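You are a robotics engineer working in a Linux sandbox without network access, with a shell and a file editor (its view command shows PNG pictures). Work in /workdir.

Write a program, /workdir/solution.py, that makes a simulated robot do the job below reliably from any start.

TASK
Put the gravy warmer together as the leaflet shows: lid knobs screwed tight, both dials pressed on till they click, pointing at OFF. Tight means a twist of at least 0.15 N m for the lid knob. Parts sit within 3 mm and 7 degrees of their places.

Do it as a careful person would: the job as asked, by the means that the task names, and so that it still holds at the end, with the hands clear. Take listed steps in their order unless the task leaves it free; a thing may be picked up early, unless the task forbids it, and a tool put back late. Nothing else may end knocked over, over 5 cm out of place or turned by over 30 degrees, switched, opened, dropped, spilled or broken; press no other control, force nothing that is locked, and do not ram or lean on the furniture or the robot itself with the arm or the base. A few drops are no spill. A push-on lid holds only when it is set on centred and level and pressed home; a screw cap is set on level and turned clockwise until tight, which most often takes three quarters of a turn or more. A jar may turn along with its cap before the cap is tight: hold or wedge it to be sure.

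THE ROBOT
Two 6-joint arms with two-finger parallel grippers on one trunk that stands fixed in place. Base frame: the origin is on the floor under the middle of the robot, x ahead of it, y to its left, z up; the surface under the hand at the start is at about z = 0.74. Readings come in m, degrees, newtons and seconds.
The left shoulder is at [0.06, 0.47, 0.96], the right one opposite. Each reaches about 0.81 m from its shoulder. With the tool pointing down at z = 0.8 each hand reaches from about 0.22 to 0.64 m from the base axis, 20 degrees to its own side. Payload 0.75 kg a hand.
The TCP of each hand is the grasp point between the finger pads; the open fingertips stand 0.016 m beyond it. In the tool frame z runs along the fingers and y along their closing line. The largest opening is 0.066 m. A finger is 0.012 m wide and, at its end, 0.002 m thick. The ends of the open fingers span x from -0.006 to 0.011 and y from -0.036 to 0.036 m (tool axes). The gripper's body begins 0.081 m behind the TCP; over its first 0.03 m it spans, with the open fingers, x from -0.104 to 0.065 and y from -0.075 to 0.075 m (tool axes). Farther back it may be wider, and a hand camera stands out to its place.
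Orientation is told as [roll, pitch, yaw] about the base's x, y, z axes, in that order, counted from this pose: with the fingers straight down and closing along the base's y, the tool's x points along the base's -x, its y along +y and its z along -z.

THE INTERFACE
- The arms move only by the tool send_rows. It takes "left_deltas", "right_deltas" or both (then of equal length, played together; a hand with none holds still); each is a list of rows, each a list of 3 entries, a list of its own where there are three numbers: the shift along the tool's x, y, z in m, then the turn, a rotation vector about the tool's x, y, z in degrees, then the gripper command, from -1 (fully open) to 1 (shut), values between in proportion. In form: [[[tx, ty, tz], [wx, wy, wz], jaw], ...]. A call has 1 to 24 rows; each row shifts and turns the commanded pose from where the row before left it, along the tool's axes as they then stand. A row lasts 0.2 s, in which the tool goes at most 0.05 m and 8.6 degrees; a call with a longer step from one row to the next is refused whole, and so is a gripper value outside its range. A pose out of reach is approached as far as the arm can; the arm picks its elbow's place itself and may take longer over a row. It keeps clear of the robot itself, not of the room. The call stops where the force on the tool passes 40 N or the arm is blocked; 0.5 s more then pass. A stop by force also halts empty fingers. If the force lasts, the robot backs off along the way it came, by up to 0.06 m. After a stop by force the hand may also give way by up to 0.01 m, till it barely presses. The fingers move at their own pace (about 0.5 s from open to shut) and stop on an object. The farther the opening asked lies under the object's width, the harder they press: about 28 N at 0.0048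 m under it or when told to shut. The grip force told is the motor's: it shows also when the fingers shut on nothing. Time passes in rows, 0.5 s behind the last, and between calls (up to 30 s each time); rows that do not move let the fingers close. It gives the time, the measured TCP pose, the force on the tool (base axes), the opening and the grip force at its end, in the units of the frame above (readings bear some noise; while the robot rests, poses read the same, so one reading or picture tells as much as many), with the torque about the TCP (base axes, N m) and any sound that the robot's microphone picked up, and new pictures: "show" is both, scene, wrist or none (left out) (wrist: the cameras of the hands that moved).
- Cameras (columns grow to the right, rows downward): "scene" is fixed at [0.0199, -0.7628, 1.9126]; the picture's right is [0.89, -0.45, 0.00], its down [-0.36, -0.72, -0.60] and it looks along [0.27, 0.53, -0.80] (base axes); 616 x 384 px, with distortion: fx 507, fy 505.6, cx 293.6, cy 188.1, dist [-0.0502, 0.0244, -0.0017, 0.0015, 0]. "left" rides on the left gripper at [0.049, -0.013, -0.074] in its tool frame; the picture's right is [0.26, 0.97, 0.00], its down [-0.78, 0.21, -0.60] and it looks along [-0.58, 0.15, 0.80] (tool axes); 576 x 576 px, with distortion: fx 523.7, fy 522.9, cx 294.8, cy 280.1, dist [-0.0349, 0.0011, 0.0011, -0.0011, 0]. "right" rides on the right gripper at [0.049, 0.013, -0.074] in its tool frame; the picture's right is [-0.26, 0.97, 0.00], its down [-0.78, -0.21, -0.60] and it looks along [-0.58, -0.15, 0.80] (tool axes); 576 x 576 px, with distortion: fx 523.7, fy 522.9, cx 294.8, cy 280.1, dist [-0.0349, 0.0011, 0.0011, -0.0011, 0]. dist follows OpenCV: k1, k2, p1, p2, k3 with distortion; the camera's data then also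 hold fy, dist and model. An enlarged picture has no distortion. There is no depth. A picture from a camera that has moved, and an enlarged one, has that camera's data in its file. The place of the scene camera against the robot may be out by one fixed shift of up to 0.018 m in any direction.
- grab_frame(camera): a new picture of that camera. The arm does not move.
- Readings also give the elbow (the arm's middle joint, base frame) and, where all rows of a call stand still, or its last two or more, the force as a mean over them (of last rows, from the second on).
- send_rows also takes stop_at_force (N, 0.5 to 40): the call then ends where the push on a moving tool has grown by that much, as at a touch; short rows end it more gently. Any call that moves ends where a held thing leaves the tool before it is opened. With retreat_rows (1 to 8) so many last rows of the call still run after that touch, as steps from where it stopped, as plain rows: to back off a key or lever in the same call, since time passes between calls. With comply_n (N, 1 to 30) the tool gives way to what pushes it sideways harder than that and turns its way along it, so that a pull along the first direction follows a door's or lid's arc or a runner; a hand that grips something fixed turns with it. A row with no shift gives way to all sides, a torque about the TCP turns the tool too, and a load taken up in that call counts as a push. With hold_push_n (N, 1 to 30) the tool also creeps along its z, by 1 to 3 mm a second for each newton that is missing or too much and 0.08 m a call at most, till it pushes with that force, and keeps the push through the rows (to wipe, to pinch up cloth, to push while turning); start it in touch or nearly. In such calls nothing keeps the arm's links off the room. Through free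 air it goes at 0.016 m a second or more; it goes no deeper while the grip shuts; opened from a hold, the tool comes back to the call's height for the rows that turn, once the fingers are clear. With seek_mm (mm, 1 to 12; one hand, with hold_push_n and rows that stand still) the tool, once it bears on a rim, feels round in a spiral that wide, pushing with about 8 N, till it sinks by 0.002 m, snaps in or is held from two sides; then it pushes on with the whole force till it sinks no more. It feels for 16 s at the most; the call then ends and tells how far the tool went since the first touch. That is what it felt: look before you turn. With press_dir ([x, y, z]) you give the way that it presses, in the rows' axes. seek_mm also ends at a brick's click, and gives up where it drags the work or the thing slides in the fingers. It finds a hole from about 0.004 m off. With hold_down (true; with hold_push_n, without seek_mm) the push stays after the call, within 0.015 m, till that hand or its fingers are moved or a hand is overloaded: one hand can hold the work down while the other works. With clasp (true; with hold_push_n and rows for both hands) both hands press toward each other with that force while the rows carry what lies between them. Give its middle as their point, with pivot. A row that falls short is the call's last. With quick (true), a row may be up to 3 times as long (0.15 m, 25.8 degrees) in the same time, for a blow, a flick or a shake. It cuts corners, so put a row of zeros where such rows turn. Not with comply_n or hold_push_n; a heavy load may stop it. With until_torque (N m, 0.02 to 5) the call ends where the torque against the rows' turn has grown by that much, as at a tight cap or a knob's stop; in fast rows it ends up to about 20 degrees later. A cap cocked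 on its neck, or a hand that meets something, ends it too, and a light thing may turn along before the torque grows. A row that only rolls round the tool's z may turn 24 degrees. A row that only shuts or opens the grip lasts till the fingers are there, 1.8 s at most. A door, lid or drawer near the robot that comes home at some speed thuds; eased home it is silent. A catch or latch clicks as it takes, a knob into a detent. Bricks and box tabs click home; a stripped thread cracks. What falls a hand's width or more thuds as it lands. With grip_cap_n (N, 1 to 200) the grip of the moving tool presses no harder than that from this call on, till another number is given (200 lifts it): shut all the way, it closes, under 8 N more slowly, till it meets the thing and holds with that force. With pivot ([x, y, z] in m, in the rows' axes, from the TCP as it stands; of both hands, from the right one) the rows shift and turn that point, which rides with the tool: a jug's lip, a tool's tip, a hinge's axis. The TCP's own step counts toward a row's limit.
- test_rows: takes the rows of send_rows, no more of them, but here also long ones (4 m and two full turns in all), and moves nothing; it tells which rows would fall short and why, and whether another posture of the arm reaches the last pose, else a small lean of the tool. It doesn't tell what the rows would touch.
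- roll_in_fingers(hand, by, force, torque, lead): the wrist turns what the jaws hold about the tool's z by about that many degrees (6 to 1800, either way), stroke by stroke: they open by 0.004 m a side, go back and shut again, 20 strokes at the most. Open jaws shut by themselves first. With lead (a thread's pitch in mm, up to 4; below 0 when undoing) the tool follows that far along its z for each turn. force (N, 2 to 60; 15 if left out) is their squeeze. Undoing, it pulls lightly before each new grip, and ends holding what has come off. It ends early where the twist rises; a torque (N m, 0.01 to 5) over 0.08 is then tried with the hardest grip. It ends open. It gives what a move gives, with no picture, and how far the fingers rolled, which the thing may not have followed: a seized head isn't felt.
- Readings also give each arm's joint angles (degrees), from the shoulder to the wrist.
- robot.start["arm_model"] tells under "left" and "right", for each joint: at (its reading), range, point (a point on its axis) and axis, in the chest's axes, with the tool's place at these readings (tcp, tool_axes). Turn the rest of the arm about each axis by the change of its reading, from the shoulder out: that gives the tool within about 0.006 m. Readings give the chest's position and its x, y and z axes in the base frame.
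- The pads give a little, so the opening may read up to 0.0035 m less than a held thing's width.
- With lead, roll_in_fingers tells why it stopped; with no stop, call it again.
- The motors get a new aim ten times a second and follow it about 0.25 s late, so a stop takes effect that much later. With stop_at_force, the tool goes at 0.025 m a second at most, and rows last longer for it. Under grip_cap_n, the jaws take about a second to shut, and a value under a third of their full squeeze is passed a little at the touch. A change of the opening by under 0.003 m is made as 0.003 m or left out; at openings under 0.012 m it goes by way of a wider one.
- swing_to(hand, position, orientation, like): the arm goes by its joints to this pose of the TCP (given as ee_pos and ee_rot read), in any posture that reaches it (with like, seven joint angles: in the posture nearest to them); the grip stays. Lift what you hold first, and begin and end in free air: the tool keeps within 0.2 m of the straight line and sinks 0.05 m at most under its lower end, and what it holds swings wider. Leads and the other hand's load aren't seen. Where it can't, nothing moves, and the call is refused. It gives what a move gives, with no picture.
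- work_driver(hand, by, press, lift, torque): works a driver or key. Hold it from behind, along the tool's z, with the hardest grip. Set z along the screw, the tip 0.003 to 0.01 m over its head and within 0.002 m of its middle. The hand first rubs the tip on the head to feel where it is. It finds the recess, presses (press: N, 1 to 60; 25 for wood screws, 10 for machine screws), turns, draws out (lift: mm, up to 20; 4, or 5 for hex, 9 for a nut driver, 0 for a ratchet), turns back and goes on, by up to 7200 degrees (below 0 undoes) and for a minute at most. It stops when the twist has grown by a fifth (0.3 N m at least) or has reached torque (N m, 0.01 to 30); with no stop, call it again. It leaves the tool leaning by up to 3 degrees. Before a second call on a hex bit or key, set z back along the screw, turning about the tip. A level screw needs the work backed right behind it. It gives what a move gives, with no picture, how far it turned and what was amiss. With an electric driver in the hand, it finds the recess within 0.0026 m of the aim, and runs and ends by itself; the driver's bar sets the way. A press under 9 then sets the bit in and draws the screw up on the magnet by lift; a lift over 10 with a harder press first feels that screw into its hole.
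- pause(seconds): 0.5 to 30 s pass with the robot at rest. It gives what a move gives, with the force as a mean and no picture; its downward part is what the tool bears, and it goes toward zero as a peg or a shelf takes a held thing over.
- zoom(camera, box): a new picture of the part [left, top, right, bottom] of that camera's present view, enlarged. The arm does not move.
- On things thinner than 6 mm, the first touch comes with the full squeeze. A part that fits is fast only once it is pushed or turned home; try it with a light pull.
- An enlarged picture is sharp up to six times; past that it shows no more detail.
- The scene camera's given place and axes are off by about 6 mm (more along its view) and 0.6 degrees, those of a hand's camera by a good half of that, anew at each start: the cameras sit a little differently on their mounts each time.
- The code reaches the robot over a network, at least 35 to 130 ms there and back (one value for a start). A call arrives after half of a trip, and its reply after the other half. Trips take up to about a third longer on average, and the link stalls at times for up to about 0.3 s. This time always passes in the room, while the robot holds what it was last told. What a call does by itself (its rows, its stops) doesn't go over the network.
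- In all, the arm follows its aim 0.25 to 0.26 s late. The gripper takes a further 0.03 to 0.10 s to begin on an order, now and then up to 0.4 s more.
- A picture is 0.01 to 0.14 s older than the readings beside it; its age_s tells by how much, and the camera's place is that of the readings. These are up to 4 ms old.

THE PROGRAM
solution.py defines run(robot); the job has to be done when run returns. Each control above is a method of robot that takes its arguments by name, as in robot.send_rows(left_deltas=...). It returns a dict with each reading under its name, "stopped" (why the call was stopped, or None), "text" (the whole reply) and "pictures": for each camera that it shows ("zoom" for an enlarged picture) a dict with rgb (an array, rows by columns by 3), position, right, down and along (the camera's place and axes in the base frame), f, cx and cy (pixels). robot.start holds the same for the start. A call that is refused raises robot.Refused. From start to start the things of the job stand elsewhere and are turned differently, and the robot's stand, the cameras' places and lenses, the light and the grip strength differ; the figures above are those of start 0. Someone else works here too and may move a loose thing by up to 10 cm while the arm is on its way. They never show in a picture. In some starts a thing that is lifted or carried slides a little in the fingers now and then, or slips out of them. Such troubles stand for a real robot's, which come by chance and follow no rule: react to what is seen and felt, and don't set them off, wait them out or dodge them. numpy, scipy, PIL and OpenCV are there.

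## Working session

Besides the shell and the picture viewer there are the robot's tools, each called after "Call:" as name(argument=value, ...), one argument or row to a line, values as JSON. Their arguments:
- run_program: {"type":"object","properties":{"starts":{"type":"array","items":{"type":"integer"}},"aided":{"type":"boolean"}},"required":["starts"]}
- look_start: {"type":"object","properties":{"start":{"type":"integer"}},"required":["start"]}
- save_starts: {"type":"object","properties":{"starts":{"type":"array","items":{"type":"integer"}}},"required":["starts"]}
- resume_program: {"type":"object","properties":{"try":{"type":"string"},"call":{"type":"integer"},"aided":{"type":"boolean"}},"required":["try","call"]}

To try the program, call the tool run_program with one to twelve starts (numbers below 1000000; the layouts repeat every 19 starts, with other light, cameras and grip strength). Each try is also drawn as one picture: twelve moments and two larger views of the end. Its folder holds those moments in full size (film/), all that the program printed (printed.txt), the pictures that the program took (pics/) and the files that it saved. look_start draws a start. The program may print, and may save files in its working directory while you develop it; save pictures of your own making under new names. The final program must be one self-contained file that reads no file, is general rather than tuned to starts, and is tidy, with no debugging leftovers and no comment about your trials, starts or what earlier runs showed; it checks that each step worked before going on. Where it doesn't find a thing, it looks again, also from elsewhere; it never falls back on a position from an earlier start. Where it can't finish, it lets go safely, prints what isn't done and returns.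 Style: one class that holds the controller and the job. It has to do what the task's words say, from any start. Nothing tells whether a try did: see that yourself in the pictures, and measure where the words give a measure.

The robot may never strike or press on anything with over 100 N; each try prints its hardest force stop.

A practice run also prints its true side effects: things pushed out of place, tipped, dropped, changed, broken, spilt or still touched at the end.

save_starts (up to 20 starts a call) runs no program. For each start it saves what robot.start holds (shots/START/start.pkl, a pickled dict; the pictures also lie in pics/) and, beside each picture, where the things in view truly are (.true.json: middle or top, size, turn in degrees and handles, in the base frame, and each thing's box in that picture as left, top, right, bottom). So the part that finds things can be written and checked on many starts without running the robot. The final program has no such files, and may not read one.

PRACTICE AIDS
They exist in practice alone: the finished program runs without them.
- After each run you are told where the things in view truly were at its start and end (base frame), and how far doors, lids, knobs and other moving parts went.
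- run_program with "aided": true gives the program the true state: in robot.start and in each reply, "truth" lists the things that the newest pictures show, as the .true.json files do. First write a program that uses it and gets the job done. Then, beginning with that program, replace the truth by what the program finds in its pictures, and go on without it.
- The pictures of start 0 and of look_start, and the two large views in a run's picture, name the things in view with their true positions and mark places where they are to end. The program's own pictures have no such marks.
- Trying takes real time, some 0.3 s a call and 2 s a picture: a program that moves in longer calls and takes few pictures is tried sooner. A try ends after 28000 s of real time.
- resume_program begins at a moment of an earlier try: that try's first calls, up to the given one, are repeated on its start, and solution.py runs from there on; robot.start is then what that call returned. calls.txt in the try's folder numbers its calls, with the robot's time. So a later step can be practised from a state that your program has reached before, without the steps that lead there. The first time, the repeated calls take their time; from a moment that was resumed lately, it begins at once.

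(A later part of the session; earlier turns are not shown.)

```bash
cd /workdir && cat src/f_handling.py src/g_job.py src/z_run.py
```

```text
    # ------------------------------------------------------------ planning

    def grasps(self, arm, part, pose, ways):
        """Tool poses and their costs for a part at a pose: a row for each way to hold it, a column for each spin."""
        tools = pose @ SPINS[None] @ np.linalg.inv(ways)[:, None]
        parts = self.lying(part) + [Record(kind=part.kind, pose=pose)]
        costs = self.pose_costs(arm, tools.reshape(-1, 4, 4), KINDS[part.kind].width + SLACK, 2.5, parts)
        return tools, costs.reshape(len(ways), -1)

    def hold_costs(self, part, pose):
        """The least cost of a part at a pose for each arm and each way to hold it."""
        ways, dislike = holds(part.kind)
        return np.array([self.grasps(arm, part, pose, ways)[1].min(1) + dislike for arm in self.arms])

    def free_spots(self, part):
        """Level places with room to set a part down, the roomiest first."""
        radius = KINDS[part.kind].shape.radius
        spots = np.array([[x, y, z] for x in range(260, 680, 15) for y in range(-500, 501, 15) for z in (TABLE, BOARD, DECK)])
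        feet = spots[:, None] + circle(radius + 8, -3, 12)[:, :3]
        borne = (self.gaps(feet, []).min(0) < 0).all(1) & (read_map(self.table, self.table.inland, spots) > radius + 20)
        spots = spots[borne]
        room = np.zeros(len(spots))
        for reach in np.arange(0, radius + 80, 10):
            ring = spots[:, None] + circle(reach, 6 if reach < radius + 35 else 18, 24)[:, :3]
            room += 10 * ((room == reach) & (self.gaps(ring, self.lying(part)).min((0, 2)) > 4))
        chosen = []
        for spot, space in sorted(zip(spots, room), key=lambda item: -item[1]):
            if space > radius + 22 and all(norm(spot - other) > 110 for other in chosen):
                chosen.append(spot)
        if part.kind == 'crock':
            wells = [self.seat('crock', station)[:3, 3] for station in (0, 1)]
            chosen += [well for well in wells if all(norm(well - p.pose[:3, 3]) > 60 for p in self.lying(part))]
        return chosen

    def route(self, part, seat):
        """The first leg of the easiest way to a seat, by other places if the part must change hands or be righted.

        Returns the whole way's cost, the arm, how it is to hold the part, and where it is to set it down.
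        """
        stops = [seat, part.pose]
        costs = [self.hold_costs(part, pose) for pose in stops]
        if (costs[0] + costs[1]).min() > REGRASP + 4:
            spots = self.free_spots(part)
            stops += [shift(*spot) for spot in spots]
            if tilt(part.pose) > 60:
                shape = KINDS[part.kind].shape
                near = sorted((spot for spot in spots if spot[2] < DECK), key=lambda spot: norm(spot - middle_of(part)))
                stops += [shift(*spot + UP * shape.radius) @ spin @ turn(y=90) @ shift(*-shape.middle)
                          for spot in near[:3] for spin in SPINS[::4]]
            costs += [self.hold_costs(part, pose) for pose in stops[2:]]
        costs = np.array(costs)
        legs = (costs[:, None] + costs[None]).min((2, 3))
        onward = np.r_[0, np.full(len(stops) - 1, np.inf)]
        for _ in range(3):
            onward[2:] = (legs + onward).min(1)[2:] + REGRASP
        stop = (legs[1] + onward).argmin()
        arm, way = np.unravel_index((costs[1] + costs[stop]).argmin(), costs[1].shape)
        return legs[1, stop] + onward[stop], self.arms[arm], holds(part.kind)[0][way], stops[stop]

    # ------------------------------------------------------------ picking and placing

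    def best_grasp(self, arm, part, pose, hold):
        """The easiest tool pose for a part held that way, and for a dial on its shaft the one that leaves it at OFF."""
        (tools,), (costs,) = self.grasps(arm, part, pose, hold[None])
        if costs.min() > 25:
            raise Setback(f'the {arm.name} arm cannot get at the {part.kind}')
        if part.kind == 'dial' and arm.load:
            costs = costs + [min(1.2, abs(self.off_error(tool @ hold)) / 80) for tool in tools]
        return tools[costs.argmin()]

    def track(self, arm, part, tool):
        """Looks at a part that is just ahead of the fingers, and shifts a tool pose by as much as the part is off."""
        before = middle_of(part)
        if not self.measure(arm, part, 1.0, 2.0) or norm(middle_of(part) - before) > 8:
            raise Setback(f'the {part.kind} is not at the fingers')
        return shift(*middle_of(part) - before) @ tool

    def reach_round(self, arm, part, tool):
        """Brings the open fingers round a part at about that tool pose, checking on the way where the part is."""
        self.set_jaws(arm, KINDS[part.kind].width + SLACK)
        self.travel(arm, backed(tool))
        tool = self.track(arm, part, tool)
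        self.glide(arm, tool, 8)
        self.settle(arm, self.track(arm, part, tool), within=(1.3, 1.3))

    def close_on(self, arm, part):
        self.set_jaws(arm, 0)
        if abs(arm.width - KINDS[part.kind].width) > 5:
            raise Setback(f'the fingers missed the {part.kind}')

    def measure_load(self, arm):
        """Sees how the part sits in the fingers now."""
        if not (self.measure(arm, arm.load, 2.0, 1.5) or self.measure(arm, arm.load, 10.0, 4.0, 4.0)):
            raise Setback(f'the {arm.load.kind} does not show in the fingers')

    def pick(self, arm, part, hold):
        self.reach_round(arm, part, self.best_grasp(arm, part, part.pose, hold))
        self.close_on(arm, part)
        arm.load, arm.hold = part, inverse(self.tool(arm)) @ part.pose
        self.glide(arm, shift(z=KINDS[part.kind].entry + 18) @ self.tool(arm), 7)
        self.measure_load(arm)

    def base_offset(self, arm, goal):
        """How far the thing under a goal is off its known place, as far as it shows past the held part."""
        kind = KINDS[arm.load.kind]
        if not self.on_warmer(goal):
            return np.zeros(3)
        view = self.look(arm, goal[:3, 3], 45 + kind.shape.radius)
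        base = self.fitted(kind.base, arm.load.station)
        if base and norm((base.pose - goal)[:2, 3]) < 10:
            known = base.pose
            fit = self.fit_part(view, base.kind, known, variances(0.3, 0.3, 0.01, 1.5, 1.5, 1.2), base, rounds=2)
        else:
            under = (inverse(self.warmer()) @ goal)[:3, 3] * [1, 1, 0]
            known = self.warmer() @ shift(*under)
            fit = fit_pose(view, lambda eye: moved(shift(*-under), self.warmer_edges(eye + under)), known,
                           variances(0.3, 0.3, 0.3, 1.5, 1.5, 1.2), self.rng, rounds=2)
        if fit.count > 80 and fit.match < 0.3:
            raise Setback(f'the seat of the {arm.load.kind} is not where it was')
        return (fit.pose - known)[:3, 3] * (fit.match > 0.5 and fit.hits > 40)

    def place(self, arm, goal):
        """Sets the held part down at a goal, steering by sight, and lets go once it is down."""
        part = arm.load
        kind = KINDS[part.kind]
        entry = kind.entry if self.on_warmer(goal) else 4
        goal = self.best_grasp(arm, part, goal, arm.hold) @ arm.hold

        def above(height):
            return shift(z=height) @ goal @ inverse(arm.hold)

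        self.travel(arm, above(entry + 40))
        known = goal
        for nudge in ((0, 0), (0, 0), (1.5, 0), (-0.8, 1.3), (-0.8, -1.3)):
            self.measure_load(arm)
            self.glide(arm, above(entry + 17), 8)
            goal = shift(*nudge) @ shift(*self.base_offset(arm, known)) @ known
            self.glide(arm, above(entry + 5), 5)
            self.measure_load(arm)
            self.settle(arm, above(entry + 4), arm.hold[:3, 3], (0.7, 2.0))
            self.glide(arm, above(max(0, entry - 7)), 3)
            if (part.pose - goal)[2, 3] < max(2.0, entry - 3.5):
                self.glide(arm, above(-0.5), 6)
                self.measure_load(arm)
                if (part.pose - goal)[2, 3] < 2.5:
                    return
            self.glide(arm, above(entry + 30), 7)
        raise Setback(f'the {part.kind} does not go down')

    def let_go(self, arm):
        part, arm.load = arm.load, None
        self.set_jaws(arm, KINDS[part.kind].width + 18)
        self.withdraw(arm)
        self.set_jaws(arm, OPENING)

    def bring(self, part):
        """Takes a part to its seat, in as many legs as that needs. Returns the arm, which still holds it there."""
        for _ in range(5):
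            _, arm, hold, stop = self.route(part, self.seat(part.kind, part.station))
            final = norm(stop - self.seat(part.kind, part.station)) < 1
            if self.on_warmer(stop):
                stop = inverse(self.warmer()) @ stop
                self.inspect(arm, int(stop[0, 3] > 0), self.fitted(KINDS[part.kind].base, part.station) if final else None)
                stop = self.seat(part.kind, part.station) if final else self.warmer() @ stop
            before = middle_of(part)
            self.examine(arm, part)
            if norm(middle_of(part) - before) < 15:
                self.pick(arm, part, hold)
                self.place(arm, stop)
                if final:
                    return arm
                self.let_go(arm)
                self.examine(arm, part)
        raise Setback(f'the {part.kind} did not get to its seat')

    def recover(self):
        """After a setback: sets down what a hand still holds, and draws the hands clear."""
        for arm in self.arms:
            if arm.load and arm.width < KINDS[arm.load.kind].width - 6:
                arm.load.pose[2, 3] = BOARD
                arm.load = None
            if arm.load:
                stops = [shift(*spot) for spot in self.free_spots(arm.load)]
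                self.place(arm, min(stops, key=lambda stop: self.grasps(arm, arm.load, stop, arm.hold[None])[1].min()))
                self.let_go(arm)
            elif not arm.parked:
                self.set_jaws(arm, min(OPENING, max(40, arm.width + 10)))
                self.withdraw(arm)
                self.set_jaws(arm, OPENING)

    # ------------------------------------------------------------ turning and pressing

    def stance(self, part):
        """The arm and the hold that turn a standing part farthest in one stroke, and the spins between which they can."""
        ways, choices = holds(part.kind)[0], []
        for arm in self.arms:
            costs = self.grasps(arm, part, shift(*part.pose[:3, 3]), ways)[1]
            for count in range(3, 32):
                worst = ndimage.maximum_filter1d(costs, count, mode='wrap', origin=-(count // 2))
                way, low = np.unravel_index(worst.argmin(), worst.shape)
                stance = Record(arm=arm, hold=ways[way], low=10.0 * low, high=10.0 * (low + count - 1))
                choices.append((worst.min() + 30 / (count - 1), stance))
        cost, stance = min(choices, key=lambda choice: choice[0])
        if cost > 35:
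            raise Setback(f'no arm can turn the {part.kind}')
        return stance

    @staticmethod
    def spun(part, stance, spin):
        return shift(*part.pose[:3, 3]) @ turn(z=spin) @ inverse(stance.hold)

    def orbit(self, part, stance, start, end, push=0.0):
        """Swings the hand about a part's axis from one spin to another; returns the twist that it then feels."""
        arm, rows = stance.arm, abs(end - start) / (4.5 if stance.arm.jaw > 0.9 else 7.0)
        tools = [self.spun(part, stance, start + (end - start) * share) for share in np.r_[0, eased(rows)]]
        self.follow(arm, self.readings_for(arm, tools), push)
        return arm.torque[2] + np.cross((self.tool(arm) - part.pose)[:3, 3] / 1000, arm.force)[2]

    def regrip(self, part, stance, spin):
        """Centres the open fingers on a part and shuts them."""
        self.settle(stance.arm, self.track(stance.arm, part, self.spun(part, stance, spin)))
        self.close_on(stance.arm, part)

    def off_error(self, pose):
        """How far a dial at this pose has to turn to point at OFF."""
        return wrap(self.state[27] - heading(pose[:3, 0]))

    def point_at_off(self, dial):
        stance = self.stance(dial)
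        arm, middle = stance.arm, (stance.low + stance.high) / 2
        self.reach_round(arm, dial, self.spun(dial, stance, middle))
        spin = middle
        for _ in range(10):
            if abs(self.off_error(dial.pose)) < 2.0:
                break
            half = np.clip(self.off_error(dial.pose) / 2, stance.low - middle, stance.high - middle)
            self.orbit(dial, stance, spin, middle - half)
            self.regrip(dial, stance, middle - half)
            spin = middle + half
            self.orbit(dial, stance, middle - half, spin)
            dial.pose = dial.pose @ turn(z=2 * half)
            self.set_jaws(arm, KINDS['dial'].width + SLACK)
            self.measure(arm, dial, 1.5, 2.0)
        self.withdraw(arm)
        self.set_jaws(arm, OPENING)
        return arm

    def press_home(self, dial):
        """Presses on a dial with the fingertips, harder and harder until it clicks."""
        ways = np.array(list(product(range(0, 360, 15), LEANS)))
        tips = FINGERTIPS + np.outer(np.sign(ways[:, 1]), [5, 0, 0])
        top = apply(dial.pose, UP * KINDS['dial'].shape.height)
        tools = np.array([hand_pose(*way, top) @ shift(*-tip) for way, tip in zip(ways, tips)])
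        costs = np.array([self.pose_costs(arm, tools, 12.0, 5.0, self.lying(dial)) for arm in self.arms])
        which, way = np.unravel_index((costs + (ways[:, 1] / 30) ** 2).argmin(), costs.shape)
        arm, tool = self.arms[which], tools[way]
        self.travel(arm, backed(tool))
        tool = self.track(arm, dial, tool)
        self.set_jaws(arm, 12.0)
        self.glide(arm, shift(z=14) @ tool)
        self.glide(arm, shift(z=5) @ tool, 5)
        self.settle(arm, shift(z=4) @ tool)
        self.glide(arm, shift(z=-1) @ tool, 3)
        self.sounds = []
        for push in (8, 14, 19, 24, 28, 32, 35):
            self.follow(arm, [arm.q] * 3, push)
            dial.fast = any('snap' in sound or 'click' in sound for sound in self.sounds)
            if dial.fast or norm(arm.force) > 35:
                break
        self.set_jaws(arm, 12.0)
        self.glide(arm, shift(z=15) @ tool, 8)
        self.withdraw(arm)
        self.set_jaws(arm, OPENING)
        if not dial.fast:
            raise Setback('the dial did not click')
        return arm

    def set_dial(self, dial):
        """Turns a dial that is on its shaft to OFF and presses it home."""
        if abs(self.off_error(dial.pose)) > 2.5:
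            self.verify(self.point_at_off(dial), dial)
        if abs(self.off_error(dial.pose)) < 4 and not dial.fast:
            self.verify(self.press_home(dial), dial)
        if abs(self.off_error(dial.pose)) >= 4:
            raise Setback('the dial does not point at OFF')

    def start_thread(self, arm):
        """Turns the knob that has just been set on its stud as far as the present grip allows."""
        knob = arm.load
        axis = Record(pose=shift(*knob.pose[:3, 3]))
        stance = Record(arm=arm, hold=inverse(self.tool(arm)) @ axis.pose)
        costs = self.grasps(arm, knob, axis.pose, stance.hold[None])[1][0]
        steps = np.cumprod(costs[:-13:-1] < costs[0] + 3).sum()
        self.orbit(axis, stance, 0, -10 * steps, push=5.0)

    def screw_down(self, knob):
        """Turns a knob clockwise, stroke by stroke, until it is down and has held against three firm twists.

        The hand bears down meanwhile, which keeps the lid from turning along until the twist is well past tight.
        """
        stance = self.stance(knob)
        arm, sweep = stance.arm, stance.high - stance.low
        spins = np.linspace(stance.high, stance.low, int(sweep / 85) + 2)
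        self.reach_round(arm, knob, self.spun(knob, stance, stance.low + 20))
        idle = self.orbit(knob, stance, stance.low + 20, stance.low)
        spin, firm, since_down = stance.low, 0, 0.0
        for _ in range(int(2900 / sweep) + 3):
            self.orbit(knob, stance, spin, stance.high)
            self.regrip(knob, stance, stance.high)
            down = knob.pose[2, 3] - self.state[26] < KINDS['knob'].seat - KINDS['knob'].sinks + 1.3
            for start, spin in zip(spins, spins[1:]):
                since_down += down * (start - spin)
                push = 6 + 4 * down + 2 * firm + min(6, max(0, since_down - 600) / 50)
                firm = firm + 1 if self.orbit(knob, stance, start, spin, push) - idle > TIGHT else 0
                if firm == 3:
                    break
            self.set_jaws(arm, KINDS['knob'].width + 20)
            if firm == 3:
                knob.fast = True
                self.centre(knob, stance, spin)
                return arm
        raise Setback('the knob does not get tight')

    def centre(self, knob, stance, spin):
        """Slides a lid by its knob back over the middle of the well, from which the strokes may have pushed it."""
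        arm, middle = stance.arm, (stance.low + stance.high) / 2
        self.orbit(knob, stance, spin, middle)
        self.regrip(knob, stance, middle)
        self.measure(arm, knob, 1.5, 2.0)
        miss = apply(self.warmer(), WELLS[knob.station]) - knob.pose[:3, 3]
        if norm(miss[:2]) < 5:
            self.settle(arm, shift(*miss[:2]) @ self.tool(arm))
        self.set_jaws(arm, OPENING)
        self.withdraw(arm)

    # ------------------------------------------------------------ the job

    def fitted(self, kind, station):
        return next((part for part in self.parts if part.kind == kind and part.station == station), None)

    def seat(self, kind, station):
        """The pose in which a part belongs: over its shaft, in its well, in its crock or on its lid's stud."""
        seat = self.warmer() @ shift(*(SHAFTS if kind == 'dial' else WELLS)[station] + UP * KINDS[kind].seat)
        guide = KINDS[kind].base and self.fitted('crock' if kind == 'lid' else 'lid', station)
        if guide:
            seat[:2, 3] = apply(guide.pose, UP * (seat - guide.pose)[2, 3])[:2]
        return seat

    def seated(self, part):
        if part.pose is None:
            return False
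        x, y, z = (part.pose - self.seat(part.kind, part.station))[:3, 3]
        sinks = KINDS[part.kind].sinks
        loose = part.kind in ('dial', 'knob') and not part.fast
        return np.hypot(x, y) < 2.7 and -3 < z + sinks < 2.3 + loose * (sinks + 1) and tilt(part.pose) < 4.5

    def inspect(self, arm, station, part):
        """Sees where the warmer stands now and then, if one is given, how a part and those under it sit."""
        self.doubt[24:, 24:] += variances(1.5, 1.5, 0.05, 0.5)
        dial = part is not None and part.kind == 'dial'
        for aside, lean in ((0, 0), (40, 15), (-40, 15), (0, -20)):
            self.check_warmer(arm, SHAFTS[station] if dial else (SHAFTS[station] + 2 * WELLS[station]) / 3 + 30 * UP,
                              220 if dial else 270, aside, lean)
            stack, under = [], part
            while under:
                stack, under = [under] + stack, self.fitted(KINDS[under.kind].base, station)
            seen = [self.measure(arm, p, 2.0, 2.0) or self.measure(arm, p, 9.0, 6.0, 6.0) for p in stack]
            if all(seen) and (not dial or part.pointer_seen):
                return
        for unseen in (p for p, shown in zip(stack, seen) if not shown):
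            self.examine(arm, unseen)

    def verify(self, arm, part):
        self.inspect(arm, part.station, part)
        if not self.seated(part):
            part.fast = False
            raise Setback(f'the {part.kind} does not sit right')

    def install(self, part):
        """Puts one part in its place and makes it fast; tells whether that worked out."""
        for attempt in range(7):
            try:
                if attempt:
                    self.recover()
                arm = self.nearer_arm(self.seat(part.kind, part.station)[:3, 3])
                if not self.seated(part):
                    arm = self.bring(part)
                    if part.kind == 'knob':
                        self.start_thread(arm)
                    self.let_go(arm)
                self.verify(arm, part)
                if part.kind == 'dial':
                    self.set_dial(part)
                if part.kind == 'knob':
                    self.verify(self.screw_down(part), part)
                return
            except Setback as setback:
                print(f'{part.kind} on the {SIDES[part.station]} side: {setback}')
        raise Setback(f'the {part.kind} on the {SIDES[part.station]} side could not be fitted')

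    def allot(self, kind):
        """Gives the two parts of a kind their stations, the easier way round; returns them, the harder one first."""
        parts = [part for part in self.parts if part.kind == kind]
        for part in parts:
            if part.pose is None:
                self.search(part, self.warmer()[:3, 3])
        orders = [(0, 1)] if kind == 'crock' else [(0, 1), (1, 0)]
        costs = np.array([[self.route(part, self.seat(kind, station))[0] for part, station in zip(parts, order)]
                          for order in orders])
        best = np.minimum(costs, 99).sum(1).argmin()
        for part, station in zip(parts, orders[best]):
            part.station = station
        return parts if costs[best, 0] > costs[best, 1] else parts[::-1]

    def unfinished(self):
        """What is not as the leaflet shows it."""
        for kind, station in product(KINDS, (0, 1)):
            part = self.fitted(kind, station)
            if not (part and self.seated(part)):
                yield f'the {kind} on the {SIDES[station]} side is not in its place'
            elif kind in ('dial', 'knob') and not part.fast:
                yield f'the {kind} on the {SIDES[station]} side is loose'
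            elif kind == 'dial' and abs(self.off_error(part.pose)) > 6:
                yield f'the dial on the {SIDES[station]} side does not point at OFF'

    def run(self):
        try:
            self.survey()
            for kind in KINDS:
                for part in self.allot(kind):
                    self.install(part)
        except Setback as setback:
            print(f'Stopped: {setback}.')
        for step in [self.recover] + [lambda arm=arm: self.park(arm) for arm in self.arms]:
            try:
                step()
            except Setback as setback:
                print(f'While drawing back: {setback}.')
        print('\n'.join(f'Not done: {what}.' for what in self.unfinished()) or 'The gravy warmer is put together.')


def run(robot):
    WarmerAssembly(robot).run()
```

```bash
cd /workdir && cat dev/build.sh dev/ed.py dev/dbg.py dev/main.py dev/lg dev/q.py dev/show.py dev/dry.sh dev/dry.py; ls; ls runs | tail -20
```

```text
#!/bin/bash
cd /workdir
if [ -z "$1" ]; then cat src/[a-y]_*.py src/z_run.py > solution.py; else cat src/[a-y]_*.py dev/dbg.py "$@" > solution.py; fi
cat src/[a-y]_*.py dev/dbg.py > dev/sol.py
python3 -m py_compile solution.py && date
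def sub(f,*pairs):
    f='/workdir/src/'+[x for x in __import__('os').listdir('/workdir/src') if x.startswith(f+'_')][0] if len(f)==1 else f
    s=open(f).read()
    for a,b in zip(pairs[::2],pairs[1::2]):
        assert s.count(a)==1,(f,a,s.count(a)); s=s.replace(a,b)
    open(f,'w').write(s)
def redef(f,name,text):
    import re
    f='/workdir/src/'+[x for x in __import__('os').listdir('/workdir/src') if x.startswith(f+'_')][0]
    s=open(f).read(); m=re.search(r'^( *)def %s\('%name,s,re.M); n=len(m.group(1))
    e=re.compile(r'\n\n+(?= {0,%d}\S)|\n*\Z'%n).search(s,m.start())
    open(f,'w').write(s[:m.start()]+text.strip('\n')+s[e.start():] if text else s[:m.start()]+s[e.end():])


import pickle, time, builtins, traceback
np.set_printoptions(precision=1, suppress=True, linewidth=200)
def print(*a, **k):
    if __name__ == 'sol': return builtins.print(*a, **k)
    builtins.print(*[str(x)[:110] for x in a], **k); log('!!', *a)
def log(*a):
    if __name__ == 'sol': return builtins.print(*a)
    with open('log.txt', 'a') as f: builtins.print(*a, file=f)
LAST = [None]; _fit_pose = fit_pose
def fit_pose(*a, **k):
    LAST[0] = _fit_pose(*a, **k); return LAST[0]
class Spy:
    def __init__(s, robot):
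        s.r = robot; s.start = robot.start; s.Refused = robot.Refused; s.n = 0; s.truth = robot.start.get('truth'); s.log = []; s.t = 0
    def __getattr__(s, name):
        def call(**kw):
            r = getattr(s.r, name)(**kw); s.n += 1; s.t = r.get('time', s.t)
            if r.get('truth') and name == 'zoom': s.truth = r['truth']
            s.log.append(dict(n=s.n, call=name, **{k: v for k, v in r.items() if k not in ('pictures', 'text') and (k != 'truth' or name == 'zoom')}))
            if r.get('heard'): log('   #%d HEARD' % s.n, r['heard'])
            if r.get('stopped'): log('   #%d STOPPED' % s.n, r['stopped'])
            return r
        return call
class Dev(WarmerAssembly):
    def __init__(s, robot):
        s.views = []; s.stack = []; s.snaps = []
        super().__init__(Spy(robot))
    def say(s, *a): log('%d' % s.robot.n + ' ' * len(s.stack), *a)
    def look(s, arm, *a, **k):
        v = super().look(arm, *a, **k); v.n = s.robot.n
        v.d = dict(n=v.n, arm=arm.name, q=v.q, pose=v.pose, tool=s.tool(arm), focal=v.focal, centre=v.centre, width=v.width, state=s.state.copy(), cmd=arm.command, tag='/'.join(s.stack[-2:]), fits=[], parts=[dict(vars(p)) for p in s.parts])
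        s.views.append(v.d)
        return v
    def true(s, kind, near):
        c = [t for t in s.robot.truth or [] if t['name'].endswith(kind)]
        t = min(c, key=lambda t: norm(np.array(t['centre']) * 1000 - near)) if c else None
        return t if t and norm(np.array(t['centre']) * 1000 - near) < 70 else None
    def fit_part(s, view, kind, pose, *a, **k):
        f = super().fit_part(view, kind, pose, *a, **k); s.last = f
        if s.stack[-1:] != ['identify']: view.d['fits'].append((kind, f.pose, f.match, f.hits, pose))
        return f
    def identify(s, view, kinds, spot, *a):
        s.stack.append('identify'); f = super().identify(view, kinds, spot, *a); s.stack.pop()
        s.say('identify', spot, f and (f.kind, '%.2f' % f.match, f.pose[:3, 3], round(tilt(f.pose))))
        if f: view.d['fits'].append((f.kind, f.pose, f.match, f.hits, f.pose))
        return f
    def measure(s, arm, part, *a):
        b = part.pose; m = middle_of(part); ok = super().measure(arm, part, *a); t = s.true(part.kind, m)
        s.say('m', part.kind, '%.2f/%d' % (s.last.match, s.last.count), '' if ok else 'FAIL', 'd', middle_of(part) - m, 'tilt %.1f' % tilt(part.pose),
              *(('w', (inverse(s.warmer()) @ part.pose)[:3, 3]) if s.on_warmer(part.pose) else (part.pose[:3, 3],)), 'off %.1f %s' % (s.off_error(part.pose), part.pointer_seen) if part.kind == 'dial' else '',
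              *(('T', np.array(t['centre']) * 1000 - middle_of(part), t['tilt'], t['yaw']) if t else ()))
        return ok
    def learn(s, predict, slack, view, model, *a, **k):
        b = s.state; ok = super().learn(predict, slack, view, model, *a, **k)
        s.say('learn', ok, '%.2f/%d' % (LAST[0].match, LAST[0].count), (s.state - b)[24:])
        return ok
    def settle(s, arm, pose, point=FINGERTIPS, *a, **k):
        n = s.robot.n; b = apply(s.tool(arm), point) - apply(pose, point); r = super().settle(arm, pose, point, *a, **k)
        s.say('settle', s.robot.n - n, b, apply(s.tool(arm), point) - apply(pose, point)); return r
    def glide(s, arm, pose, *a, **k):
        super().glide(arm, pose, *a, **k)
        if s.stack[-1] in ('place', 'press_home'): s.say('glide', apply(s.tool(arm), FINGERTIPS) - apply(pose, FINGERTIPS), 'F', arm.force)
    def follow(s, arm, path, push=0.0):
        super().follow(arm, path, push)
        if push and s.stack[-1] == 'press_home': s.say('push', push, (inverse(s.warmer()) @ s.tool(arm) @ shift(*FINGERTIPS))[:3, 3], 'F', arm.force)
    def orbit(s, part, stance, start, end, push=0.0):
        r = super().orbit(part, stance, start, end, push); arm = stance.arm
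        if push or end < start or arm.jaw > .9: s.say('orbit %d..%d push %.0f twist %.2f' % (start, end, push, r), apply(s.tool(arm), FINGERTIPS) - apply(s.spun(part, stance, end), FINGERTIPS), 'F', arm.force, 'w %.1f' % arm.width)
        return r
    def base_offset(s, *a):
        s.stack.append('base'); r = super().base_offset(*a); s.stack.pop(); s.say('base', r, '%.2f/%d' % (LAST[0].match, LAST[0].count)); return r
    def route(s, part, seat):
        t = time.time(); r = super().route(part, seat)
        s.say('route', part.kind, part.index, 'cost %.1f' % r[0], r[1].name, 'lean %d' % round(np.degrees(np.arcsin(inverse(r[2])[0, 2]))), 'direct' if r[3] is seat else ('via', r[3][:3, 3], round(tilt(r[3]))), '%.1fs' % (time.time() - t)); return r
    def stance(s, part):
        r = super().stance(part); s.say('stance', r.arm.name, 'lean %d' % round(np.degrees(np.arcsin(inverse(r.hold)[0, 2]))), r.low, r.high); return r
    def close_on(s, arm, part):
        try: super().close_on(arm, part)
        finally: s.say('closed %.1f' % arm.width)
    def snap(s):
        s.snaps.append((s.robot.n, pickle.dumps({k: v for k, v in vars(s).items() if k not in ('robot', 'views', 'snaps', 'table', 'last', 'stack')})))
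    def save(s):
        pickle.dump(dict(views=s.views, log=s.robot.log, snaps=s.snaps, table=s.table, state=s.state, arms=s.arms, parts=s.parts, truth0=s.robot.start.get('truth')), open('log.pkl', 'wb'))
def _wrap(name):
    def f(s, *a, **k):
        if name == 'install': s.snap(); s.save()
        s.say('>', name, *[getattr(x, 'name', None) or getattr(x, 'kind', '') + str(getattr(x, 'station', '')) for x in a if isinstance(x, Record)], 't=%d' % s.robot.t)
        s.stack.append(name); n = len(s.stack)
        try: return getattr(WarmerAssembly, name)(s, *a, **k)
        finally: del s.stack[n - 1:]
    setattr(Dev, name, f)
for _n in 'survey notice search examine inspect install pick place recover point_at_off press_home screw_down start_thread centre find_warmer'.split(): _wrap(_n)
def resumed(robot, path, n):
    L = pickle.load(open(path, 'rb')); s = Dev.__new__(Dev)
    s.views = []; s.stack = []; s.snaps = []; s.robot = Spy(robot); s.table = L['table']; s.robot.n = n
    vars(s).update(pickle.loads(dict(L['snaps'])[n])); s.read(robot.start)
    return s
def run(robot):
    j = Dev(robot)
    try: j.run()
    except Exception: log(traceback.format_exc()); raise
    finally: j.save(); log('END', j.robot.n, j.robot.t)
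#!/bin/bash
# lg start from to
f=$(ls -d /workdir/runs/*_start$1 | tail -1)/log.txt
awk -v a=${2:-0} -v b=${3:-99999} '{ if ($1 ~ /^[0-9]+$/) n=$1; if (n>=a && n<=b) print }' $f | sed -E 's/\[ +/[/g; s/ +\]/]/g; s/([^0-9 ]|\.[0-9]) +/\1 /g' | cut -c1-${4:-170}
from off import *
r=sorted(glob.glob('/workdir/runs/*_start'+sys.argv[1]))[-1].split('/')[-1]
L=load(r); n=sys.argv[2]
for e in L['log']:
    if int(sys.argv[3])<=e['n']<=int(sys.argv[4]) and e['call']!='zoom':
        print(e['n'],e['call'][:5],np.array(e[n+'_ee_pos'])*1000,np.delete(e[n+'_joint angles'],2)*[a for a in L['arms'] if a.name==n][0].signs,'F',np.array(e[n+'_wrist_force']),e[n+'_torque'],'w %.1f'%(e[n+'_width']*1000),(e['stopped'] or '')[:20],e.get('heard') or '')
from off import *
def show(run,pick):
    L=load(run); ims=[]
    for d in L['views']:
        if pick(d):
            v=view_of(L,d,False); im=v.rgb[...,::-1].copy()
            im[cv2.morphologyEx(v.clear,cv2.MORPH_GRADIENT,np.ones((2,2)))>0]=(255,0,255)
            for name,pose,m,h,prior in d['fits']:
                if PRIOR: draw(v,prior,lambda e:outline(KINDS[name].shape,e),im,(255,128,0))
                draw(v,pose,lambda e:outline(KINDS[name].shape,e),im)
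            ims.append(label(im[::-1,::-1].copy(),'%d %s %s'%(d['n'],d['tag'].split('/')[-1],' '.join('%.2f'%f[2] for f in d['fits'])),30,1.1))
    return ims
PRIOR='P' in __import__('os').environ
if __name__=='__main__':
    ims=[]
    for r,e in zip(sys.argv[3::2],sys.argv[4::2]):
        r=sorted(glob.glob('/workdir/runs/*_start'+r))[-1].split('/')[-1] if r.isdigit() else r
        ims+=show(r,lambda d:eval(e,dict(n=d['n'],tag=d['tag'],d=d,k=d['fits'][0][0] if d['fits'] else '')))
    sheet(ims[:60],int(sys.argv[1]),int(sys.argv[2]))
#!/bin/bash
export OMP_NUM_THREADS=1 OPENBLAS_NUM_THREADS=1
cd /workdir/dev; echo "$@" | tr ' ' '\n' | xargs -P2 -n1 timeout 500 python3 dry.py
from off import *
from lay import layouts
import io,contextlib
class Kin(Fake):
    class Refused(Exception): pass
    def __init__(s):
        super().__init__(0); s.t=0; s.twist=0; s.heard=None
    def bind(s,j):
        s.j=j; s.q={a.name:a.q.copy() for a in j.arms}; s.cmd={a.name:forward(a,a.q) for a in j.arms}; s.w={a.name:66. for a in j.arms}
    def reply(s):
        r=dict(stopped=None,text='',time=s.t,heard=s.heard); s.heard=None
        for a in s.j.arms:
            n=a.name; r[n+'_joint angles']=np.insert(s.q[n]*a.signs,2,0); r[n+'_ee_pos']=forward(a,s.q[n])[:3,3]/1000; r[n+'_width']=s.w[n]/1000
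            r[n+'_wrist_force']=[0,0,0]; r[n+'_torque']=[0,0,s.twist]
        return r
    def swing_to(s,hand,position,orientation):
        T=shift(*np.array(position)*1000); T[:3,:3]=Rotation.from_euler('xyz',orientation,degrees=True).as_matrix(); s.cmd[hand]=T@FINGERS_DOWN; return s.reply()
    def send_rows(s,**k):
        j=s.j; a=[a for a in j.arms if a.name+'_deltas' in k][0]; n=a.name
        for t,w,jaw in k[n+'_deltas']:
            assert norm(t)<=.05 and norm(w)<=8.6,(t,w)
            s.cmd[n]=s.cmd[n]@twist(np.r_[w,np.array(t)*1000]); c=joints_for(a,s.cmd[n]); m,h=friction_band(s.q[n])
            if a.load: m=m+KINDS[a.load.kind].weight*np.degrees(motion_per_joint(a,c,apply(s.cmd[n],FINGERTIPS))[5])/1000/JOINT_STIFFNESS
            if norm(forward(a,c)-s.cmd[n])>.5: j.say('OUT OF REACH',c)
            if not j.pushing: s.q[n]=np.clip(s.q[n],c-m-h,c-m+h)
            s.t+=.2
            T=forward(a,s.q[n]); pts=hand_points(s.w[n])
            near=[p for p in j.parts if p.pose is not None and lathe_gap(KINDS[p.kind].shape,apply(inverse(p.pose)@T,FINGERTIPS[None]-4*UP))[0]<8]
            s.w[n]=(1-jaw)*33 if jaw<.9 or not near else KINDS[near[-1].kind].width
            ps=[p for p in j.lying() if jaw<.5 or not any(p is x for x in near)]
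            g=j.gaps(apply(T,pts),ps).min(1); names=['table','warmer','board','board','leaflet','clutter']+[p.kind for p in ps]
            key=('/'.join(j.stack[1:]),names[g.argmin()]); j.worst[key]=min(j.worst.get(key,99),g.min())
            if a.load and j.travelling:
                g=j.gaps(cage(KINDS[a.load.kind].shape,T@a.hold),ps).min(1); key=('carry '+a.load.kind,names[g.argmin()]); j.worst[key]=min(j.worst.get(key,99),g.min()-8)
            if j.travelling:
                g=j.gaps(apply(T,pts),ps).min(1); key=('travel',names[g.argmin()]); j.worst[key]=min(j.worst.get(key,99),g.min()-8)
        s.t+=.6
        return s.reply()
class Dry(Dev):
    pushing=travelling=False
    def save(s): pass
    def survey(s):
        s.worst={}
        for a in s.arms: s.take_over(a)
        T=s.layout; W=[t for t in T if t['name']=='gravy warmer'][0]; s.state[24:]=W['centre'][0]*1000,W['centre'][1]*1000,DECK,W['yaw']
        box=lambda t,h: (shift(*np.array(t['centre'])*1000)@turn(z=t['yaw']+90),h)
        boxes=[box(t,BOARD_HALF) for t in T if t['name'].endswith('board')]
        lf=[t for t in T if t['name'].endswith('leaflet') and 'yaw' in t]
        lp=box(lf[0],0)[0] if lf else shift(765,0,0); lp[2,3]=748
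        boxes.append((lp@shift(-LEAFLET_HALF[0])@turn(y=12)@shift(*LEAFLET_HALF*[1,0,1]),LEAFLET_HALF))
        corner=np.array([-200.,-840]); X,Y=np.meshgrid(np.arange(420)*4+corner[0],np.arange(420)*4+corner[1])
        nap=[t for t in T if t['name'].endswith('napkin')]; nx,ny=np.array(nap[0]['centre'][:2])*1000 if nap else (500,-620)
        s.table=Record(boxes=boxes,cell=4.,corner=corner,clutter=np.maximum(0,np.hypot(X-nx,Y-ny)-90),inland=np.maximum(0,X-min(b[0][0,3] for b in boxes[:2])+205))
        for kind in KINDS:
            c=sorted([t for t in T if t['name'].endswith(kind)],key=lambda t:-t['centre'][1]); sh=KINDS[kind].shape
            if len(c)<2: c.append(dict(c[0],centre=[c[0]['centre'][0],-c[0]['centre'][1],.74+sh.height/2000])); s.say('invented',kind)
            for p,t in zip([p for p in s.parts if p.kind==kind],c):
                mid=np.array(t['centre'])*1000
                cands=[shift(*mid)@turn(z=az)@turn(y=t['tilt'])@shift(*-sh.middle) for az in range(0,360,15)]
                p.pose=max(cands,key=lambda P:s.gaps(cage(sh,P),[])[2:4].min()) if 0<t['tilt']<80 else cands[s.rng.integers(24)]
                p.pointer_seen=True
    def follow(s,arm,path,push=0.):
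        s.pushing=bool(push)
        if push: s.robot.r.q[arm.name]=path[-1].copy()
        if push>18 and s.stack[-1]=='press_home': s.robot.r.heard='snap'
        super().follow(arm,path,push); s.pushing=False
    def travel(s,*a):
        s.travelling=True; super().travel(*a); s.travelling=False
    def orbit(s,part,stance,a,b,push=0.):
        if push and s.stack[-1]=='screw_down':
            part.pose=shift(z=(b-a)/360*(part.pose[2,3]>DECK+48.5))@part.pose; s.robot.r.twist=.3*(part.pose[2,3]<=DECK+48.5)
        r=super().orbit(part,stance,a,b,push); s.robot.r.twist=0; return r
    def look(s,arm,*a): return Record(arm=arm)
    def sight_warmer(s,*a,**k): return True
    def measure(s,arm,part,*a):
        if arm.load is part and part.kind=='crock' and s.on_warmer(part.pose) and part.pose[2,3]<780: pass
        if not arm.load and part.kind=='crock' and s.on_warmer(part.pose): part.pose[2,3]=770
        return True
    def base_offset(s,*a): return np.zeros(3)
if __name__=='__main__':
  L=layouts()
  for k in map(int,sys.argv[1:]):
    r=Kin(); j=Dry(r); r.bind(j); j.layout=L[k]; j.rng=np.random.default_rng(k)
    f=io.StringIO(); t=time.time()
    with contextlib.redirect_stdout(f):
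        try: j.run()
        except Exception: print(traceback.format_exc(-1))
    open('/workdir/v/dry%d.txt'%k,'w').write(f.getvalue())
    print('== %d cpu %d sim %d calls %d'%(k,time.time()-t,r.t,j.robot.n),{k:round(float(v),1) for k,v in j.worst.items() if v<1.5})
    print('\n'.join(l for l in f.getvalue().split('\n') if l and not l[0].isdigit() and 'HEARD' not in l and 'Not done' not in l or 'OUT OF' in l or 'via' in l or 'invented' in l)[:1800],flush=True)
__pycache__
dev
pics
runs
shots
solution.py
src
src_old
start0
v
015_start64
015_start65
015_start66
015_start67
015_start70
015_start74
015_start75
016_start100
016_start101
016_start102
016_start103
016_start104
016_start105
016_start106
016_start95
016_start96
016_start97
016_start98
016_start99
017_start100
```

```bash
cd /workdir; cat dev/off.py dev/lay.py
```

```text
import sys,glob,json,pickle
sys.path.insert(0,'/workdir/dev')
from sol import *
class Fake:
    Refused=Exception
    def __init__(s,k=0): s.start=pickle.load(open('/workdir/shots/%d/start.pkl'%k,'rb'))
def job(k=0): return WarmerAssembly(Fake(k))
def load(run):
    d=glob.glob('/workdir/runs/'+run)[0]
    L=pickle.load(open(d+'/log.pkl','rb'))
    fs=sorted(glob.glob(d+'/pics/*zoom.png'),key=lambda f:int(f.split('/')[-1].split('_')[0]))
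    for v,f in zip(L['views'],fs): v['file']=f
    return L
def view_of(L,d,edges=True):
    v=Record(**d); v.arm=[a for a in L['arms'] if a.name==d['arm']][0]
    v.rgb=cv2.imread(d['file'])[...,::-1].copy()
    hidden=sum(hull_mask(v,apply(v.tool,finger_points(s,side,v.width))) for s in FINGER_SOLIDS for side in (1,-1))
    v.clear=cv2.erode((hidden==0).astype(np.uint8),np.ones((11,11)),borderValue=0)
    return prepare_edges(v) if edges else v
def draw(v,pose,model,im=None,col=(0,255,0)):
    im=v.rgb[...,::-1].copy() if im is None else im
    for p in project(v,apply(pose,model(apply(inverse(pose),v.pose[:3,3]))[:,:3])):
        if abs(p).max()<3000: cv2.circle(im,tuple(int(round(c*16)) for c in p),12,col,-1,cv2.LINE_AA,4)
    return im
def sheet(ims,cols,size=None,out='/workdir/v/a.png'):
    ims=[cv2.resize(i,(size,size),interpolation=cv2.INTER_AREA) if size else i for i in ims]
    while len(ims)%cols: ims.append(ims[0]*0)
    cv2.imwrite(out,np.vstack([np.hstack(ims[i:i+cols]) for i in range(0,len(ims),cols)]))
def label(im,s,y=22,sc=.7):
    cv2.putText(im,s,(4,y),0,sc,(0,0,0),4,cv2.LINE_AA); cv2.putText(im,s,(4,y),0,sc,(0,255,255),1,cv2.LINE_AA); return im
import json,glob,pickle,numpy as np
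def layouts():
    L={}
    for d in glob.glob('/workdir/shots/*'):
        k=int(d.split('/')[-1])%19
        for f in glob.glob(d+'/pics/*.true.json'):
            t=json.load(open(f)); t=t if isinstance(t,list) else t['things']
            for x in t:
                if not any(y['name']==x['name'] and np.linalg.norm(np.subtract(y['centre'],x['centre']))<.02 for y in L.setdefault(k,[])): L[k].append(x)
    return L
if __name__=='__main__':
    L=layouts()
    for k in sorted(L):
        s='%2d '%k
        for side in (1,-1):
            for n in ('d crock' if side>0 else 'm crock','crock lid','collar','lid knob','dial'):
                c=[x for x in L[k] if x['name'].endswith(n) and x['centre'][1]*side>0]
                s+=n.split()[-1][:2]+(' %d,%d,%d'%tuple(np.round(np.array(c[0]['centre'])*1000-[0,0,740]))+('t%d'%c[0]['tilt'] if c[0]['tilt'] else '') if c else '?')+' '
            s+='| '
        print(s)
```

```bash
cd /workdir && grep -n "> \(install\|screw_down\|centre\|recover\)\|!!" runs/016_start101/log.txt | cut -c1-150; grep -n "> \(install\|screw_down\|centre\|recover\)\|!!" runs/016_start104/log.txt | cut -c1-150
```

```text
47:75 > install dial0 t=150
100:164 > install dial1 t=316
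161:254 > install crock1 t=459
186:294 > install crock0 t=531
215:332 > install lid1 t=599
242:372 > install lid0 t=667
273:413 > install collar1 t=730
302:456 > install collar0 t=796
335:494 > install knob1 t=860
368:537  > screw_down knob1 t=933
397:!! knob on the cream side: the fingers missed the knob
398:618  > recover t=1072
405:629  > screw_down knob1 t=1084
414:!! knob on the cream side: the fingers missed the knob
415:648  > recover t=1116
422:659  > screw_down knob1 t=1128
455:!! knob on the cream side: the fingers missed the knob
456:755  > recover t=1294
463:766  > screw_down knob1 t=1305
505:887   > centre knob1  t=1521
517:911 > install knob0 t=1545
550:957  > screw_down knob0 t=1622
604:1111   > centre knob0  t=2004
616:1138 > recover t=2033
617:!! The gravy warmer is put together.
51:78 > install dial1 t=138
104:162 > install dial0 t=303
153:229 > install crock0 t=407
178:268 > install crock1 t=470
207:310 > install lid0 t=545
234:351 > install lid1 t=617
265:389 > install collar1 t=680
294:429 > install collar0 t=742
335:475 > install knob1 t=814
368:524  > screw_down knob1 t=897
415:652   > centre knob1  t=1228
427:678 > install knob0 t=1255
492:782  > screw_down knob0 t=1394
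556:!! knob on the red side: the fingers missed the knob
557:956  > recover t=1768
559:!! knob on the red side: the left arm was stopped: out of reach
560:963  > recover t=1777
567:975  > screw_down knob0 t=1789
608:1072   > centre knob0  t=2013
620:1095 > recover t=2038
621:!! The gravy warmer is put together.
```

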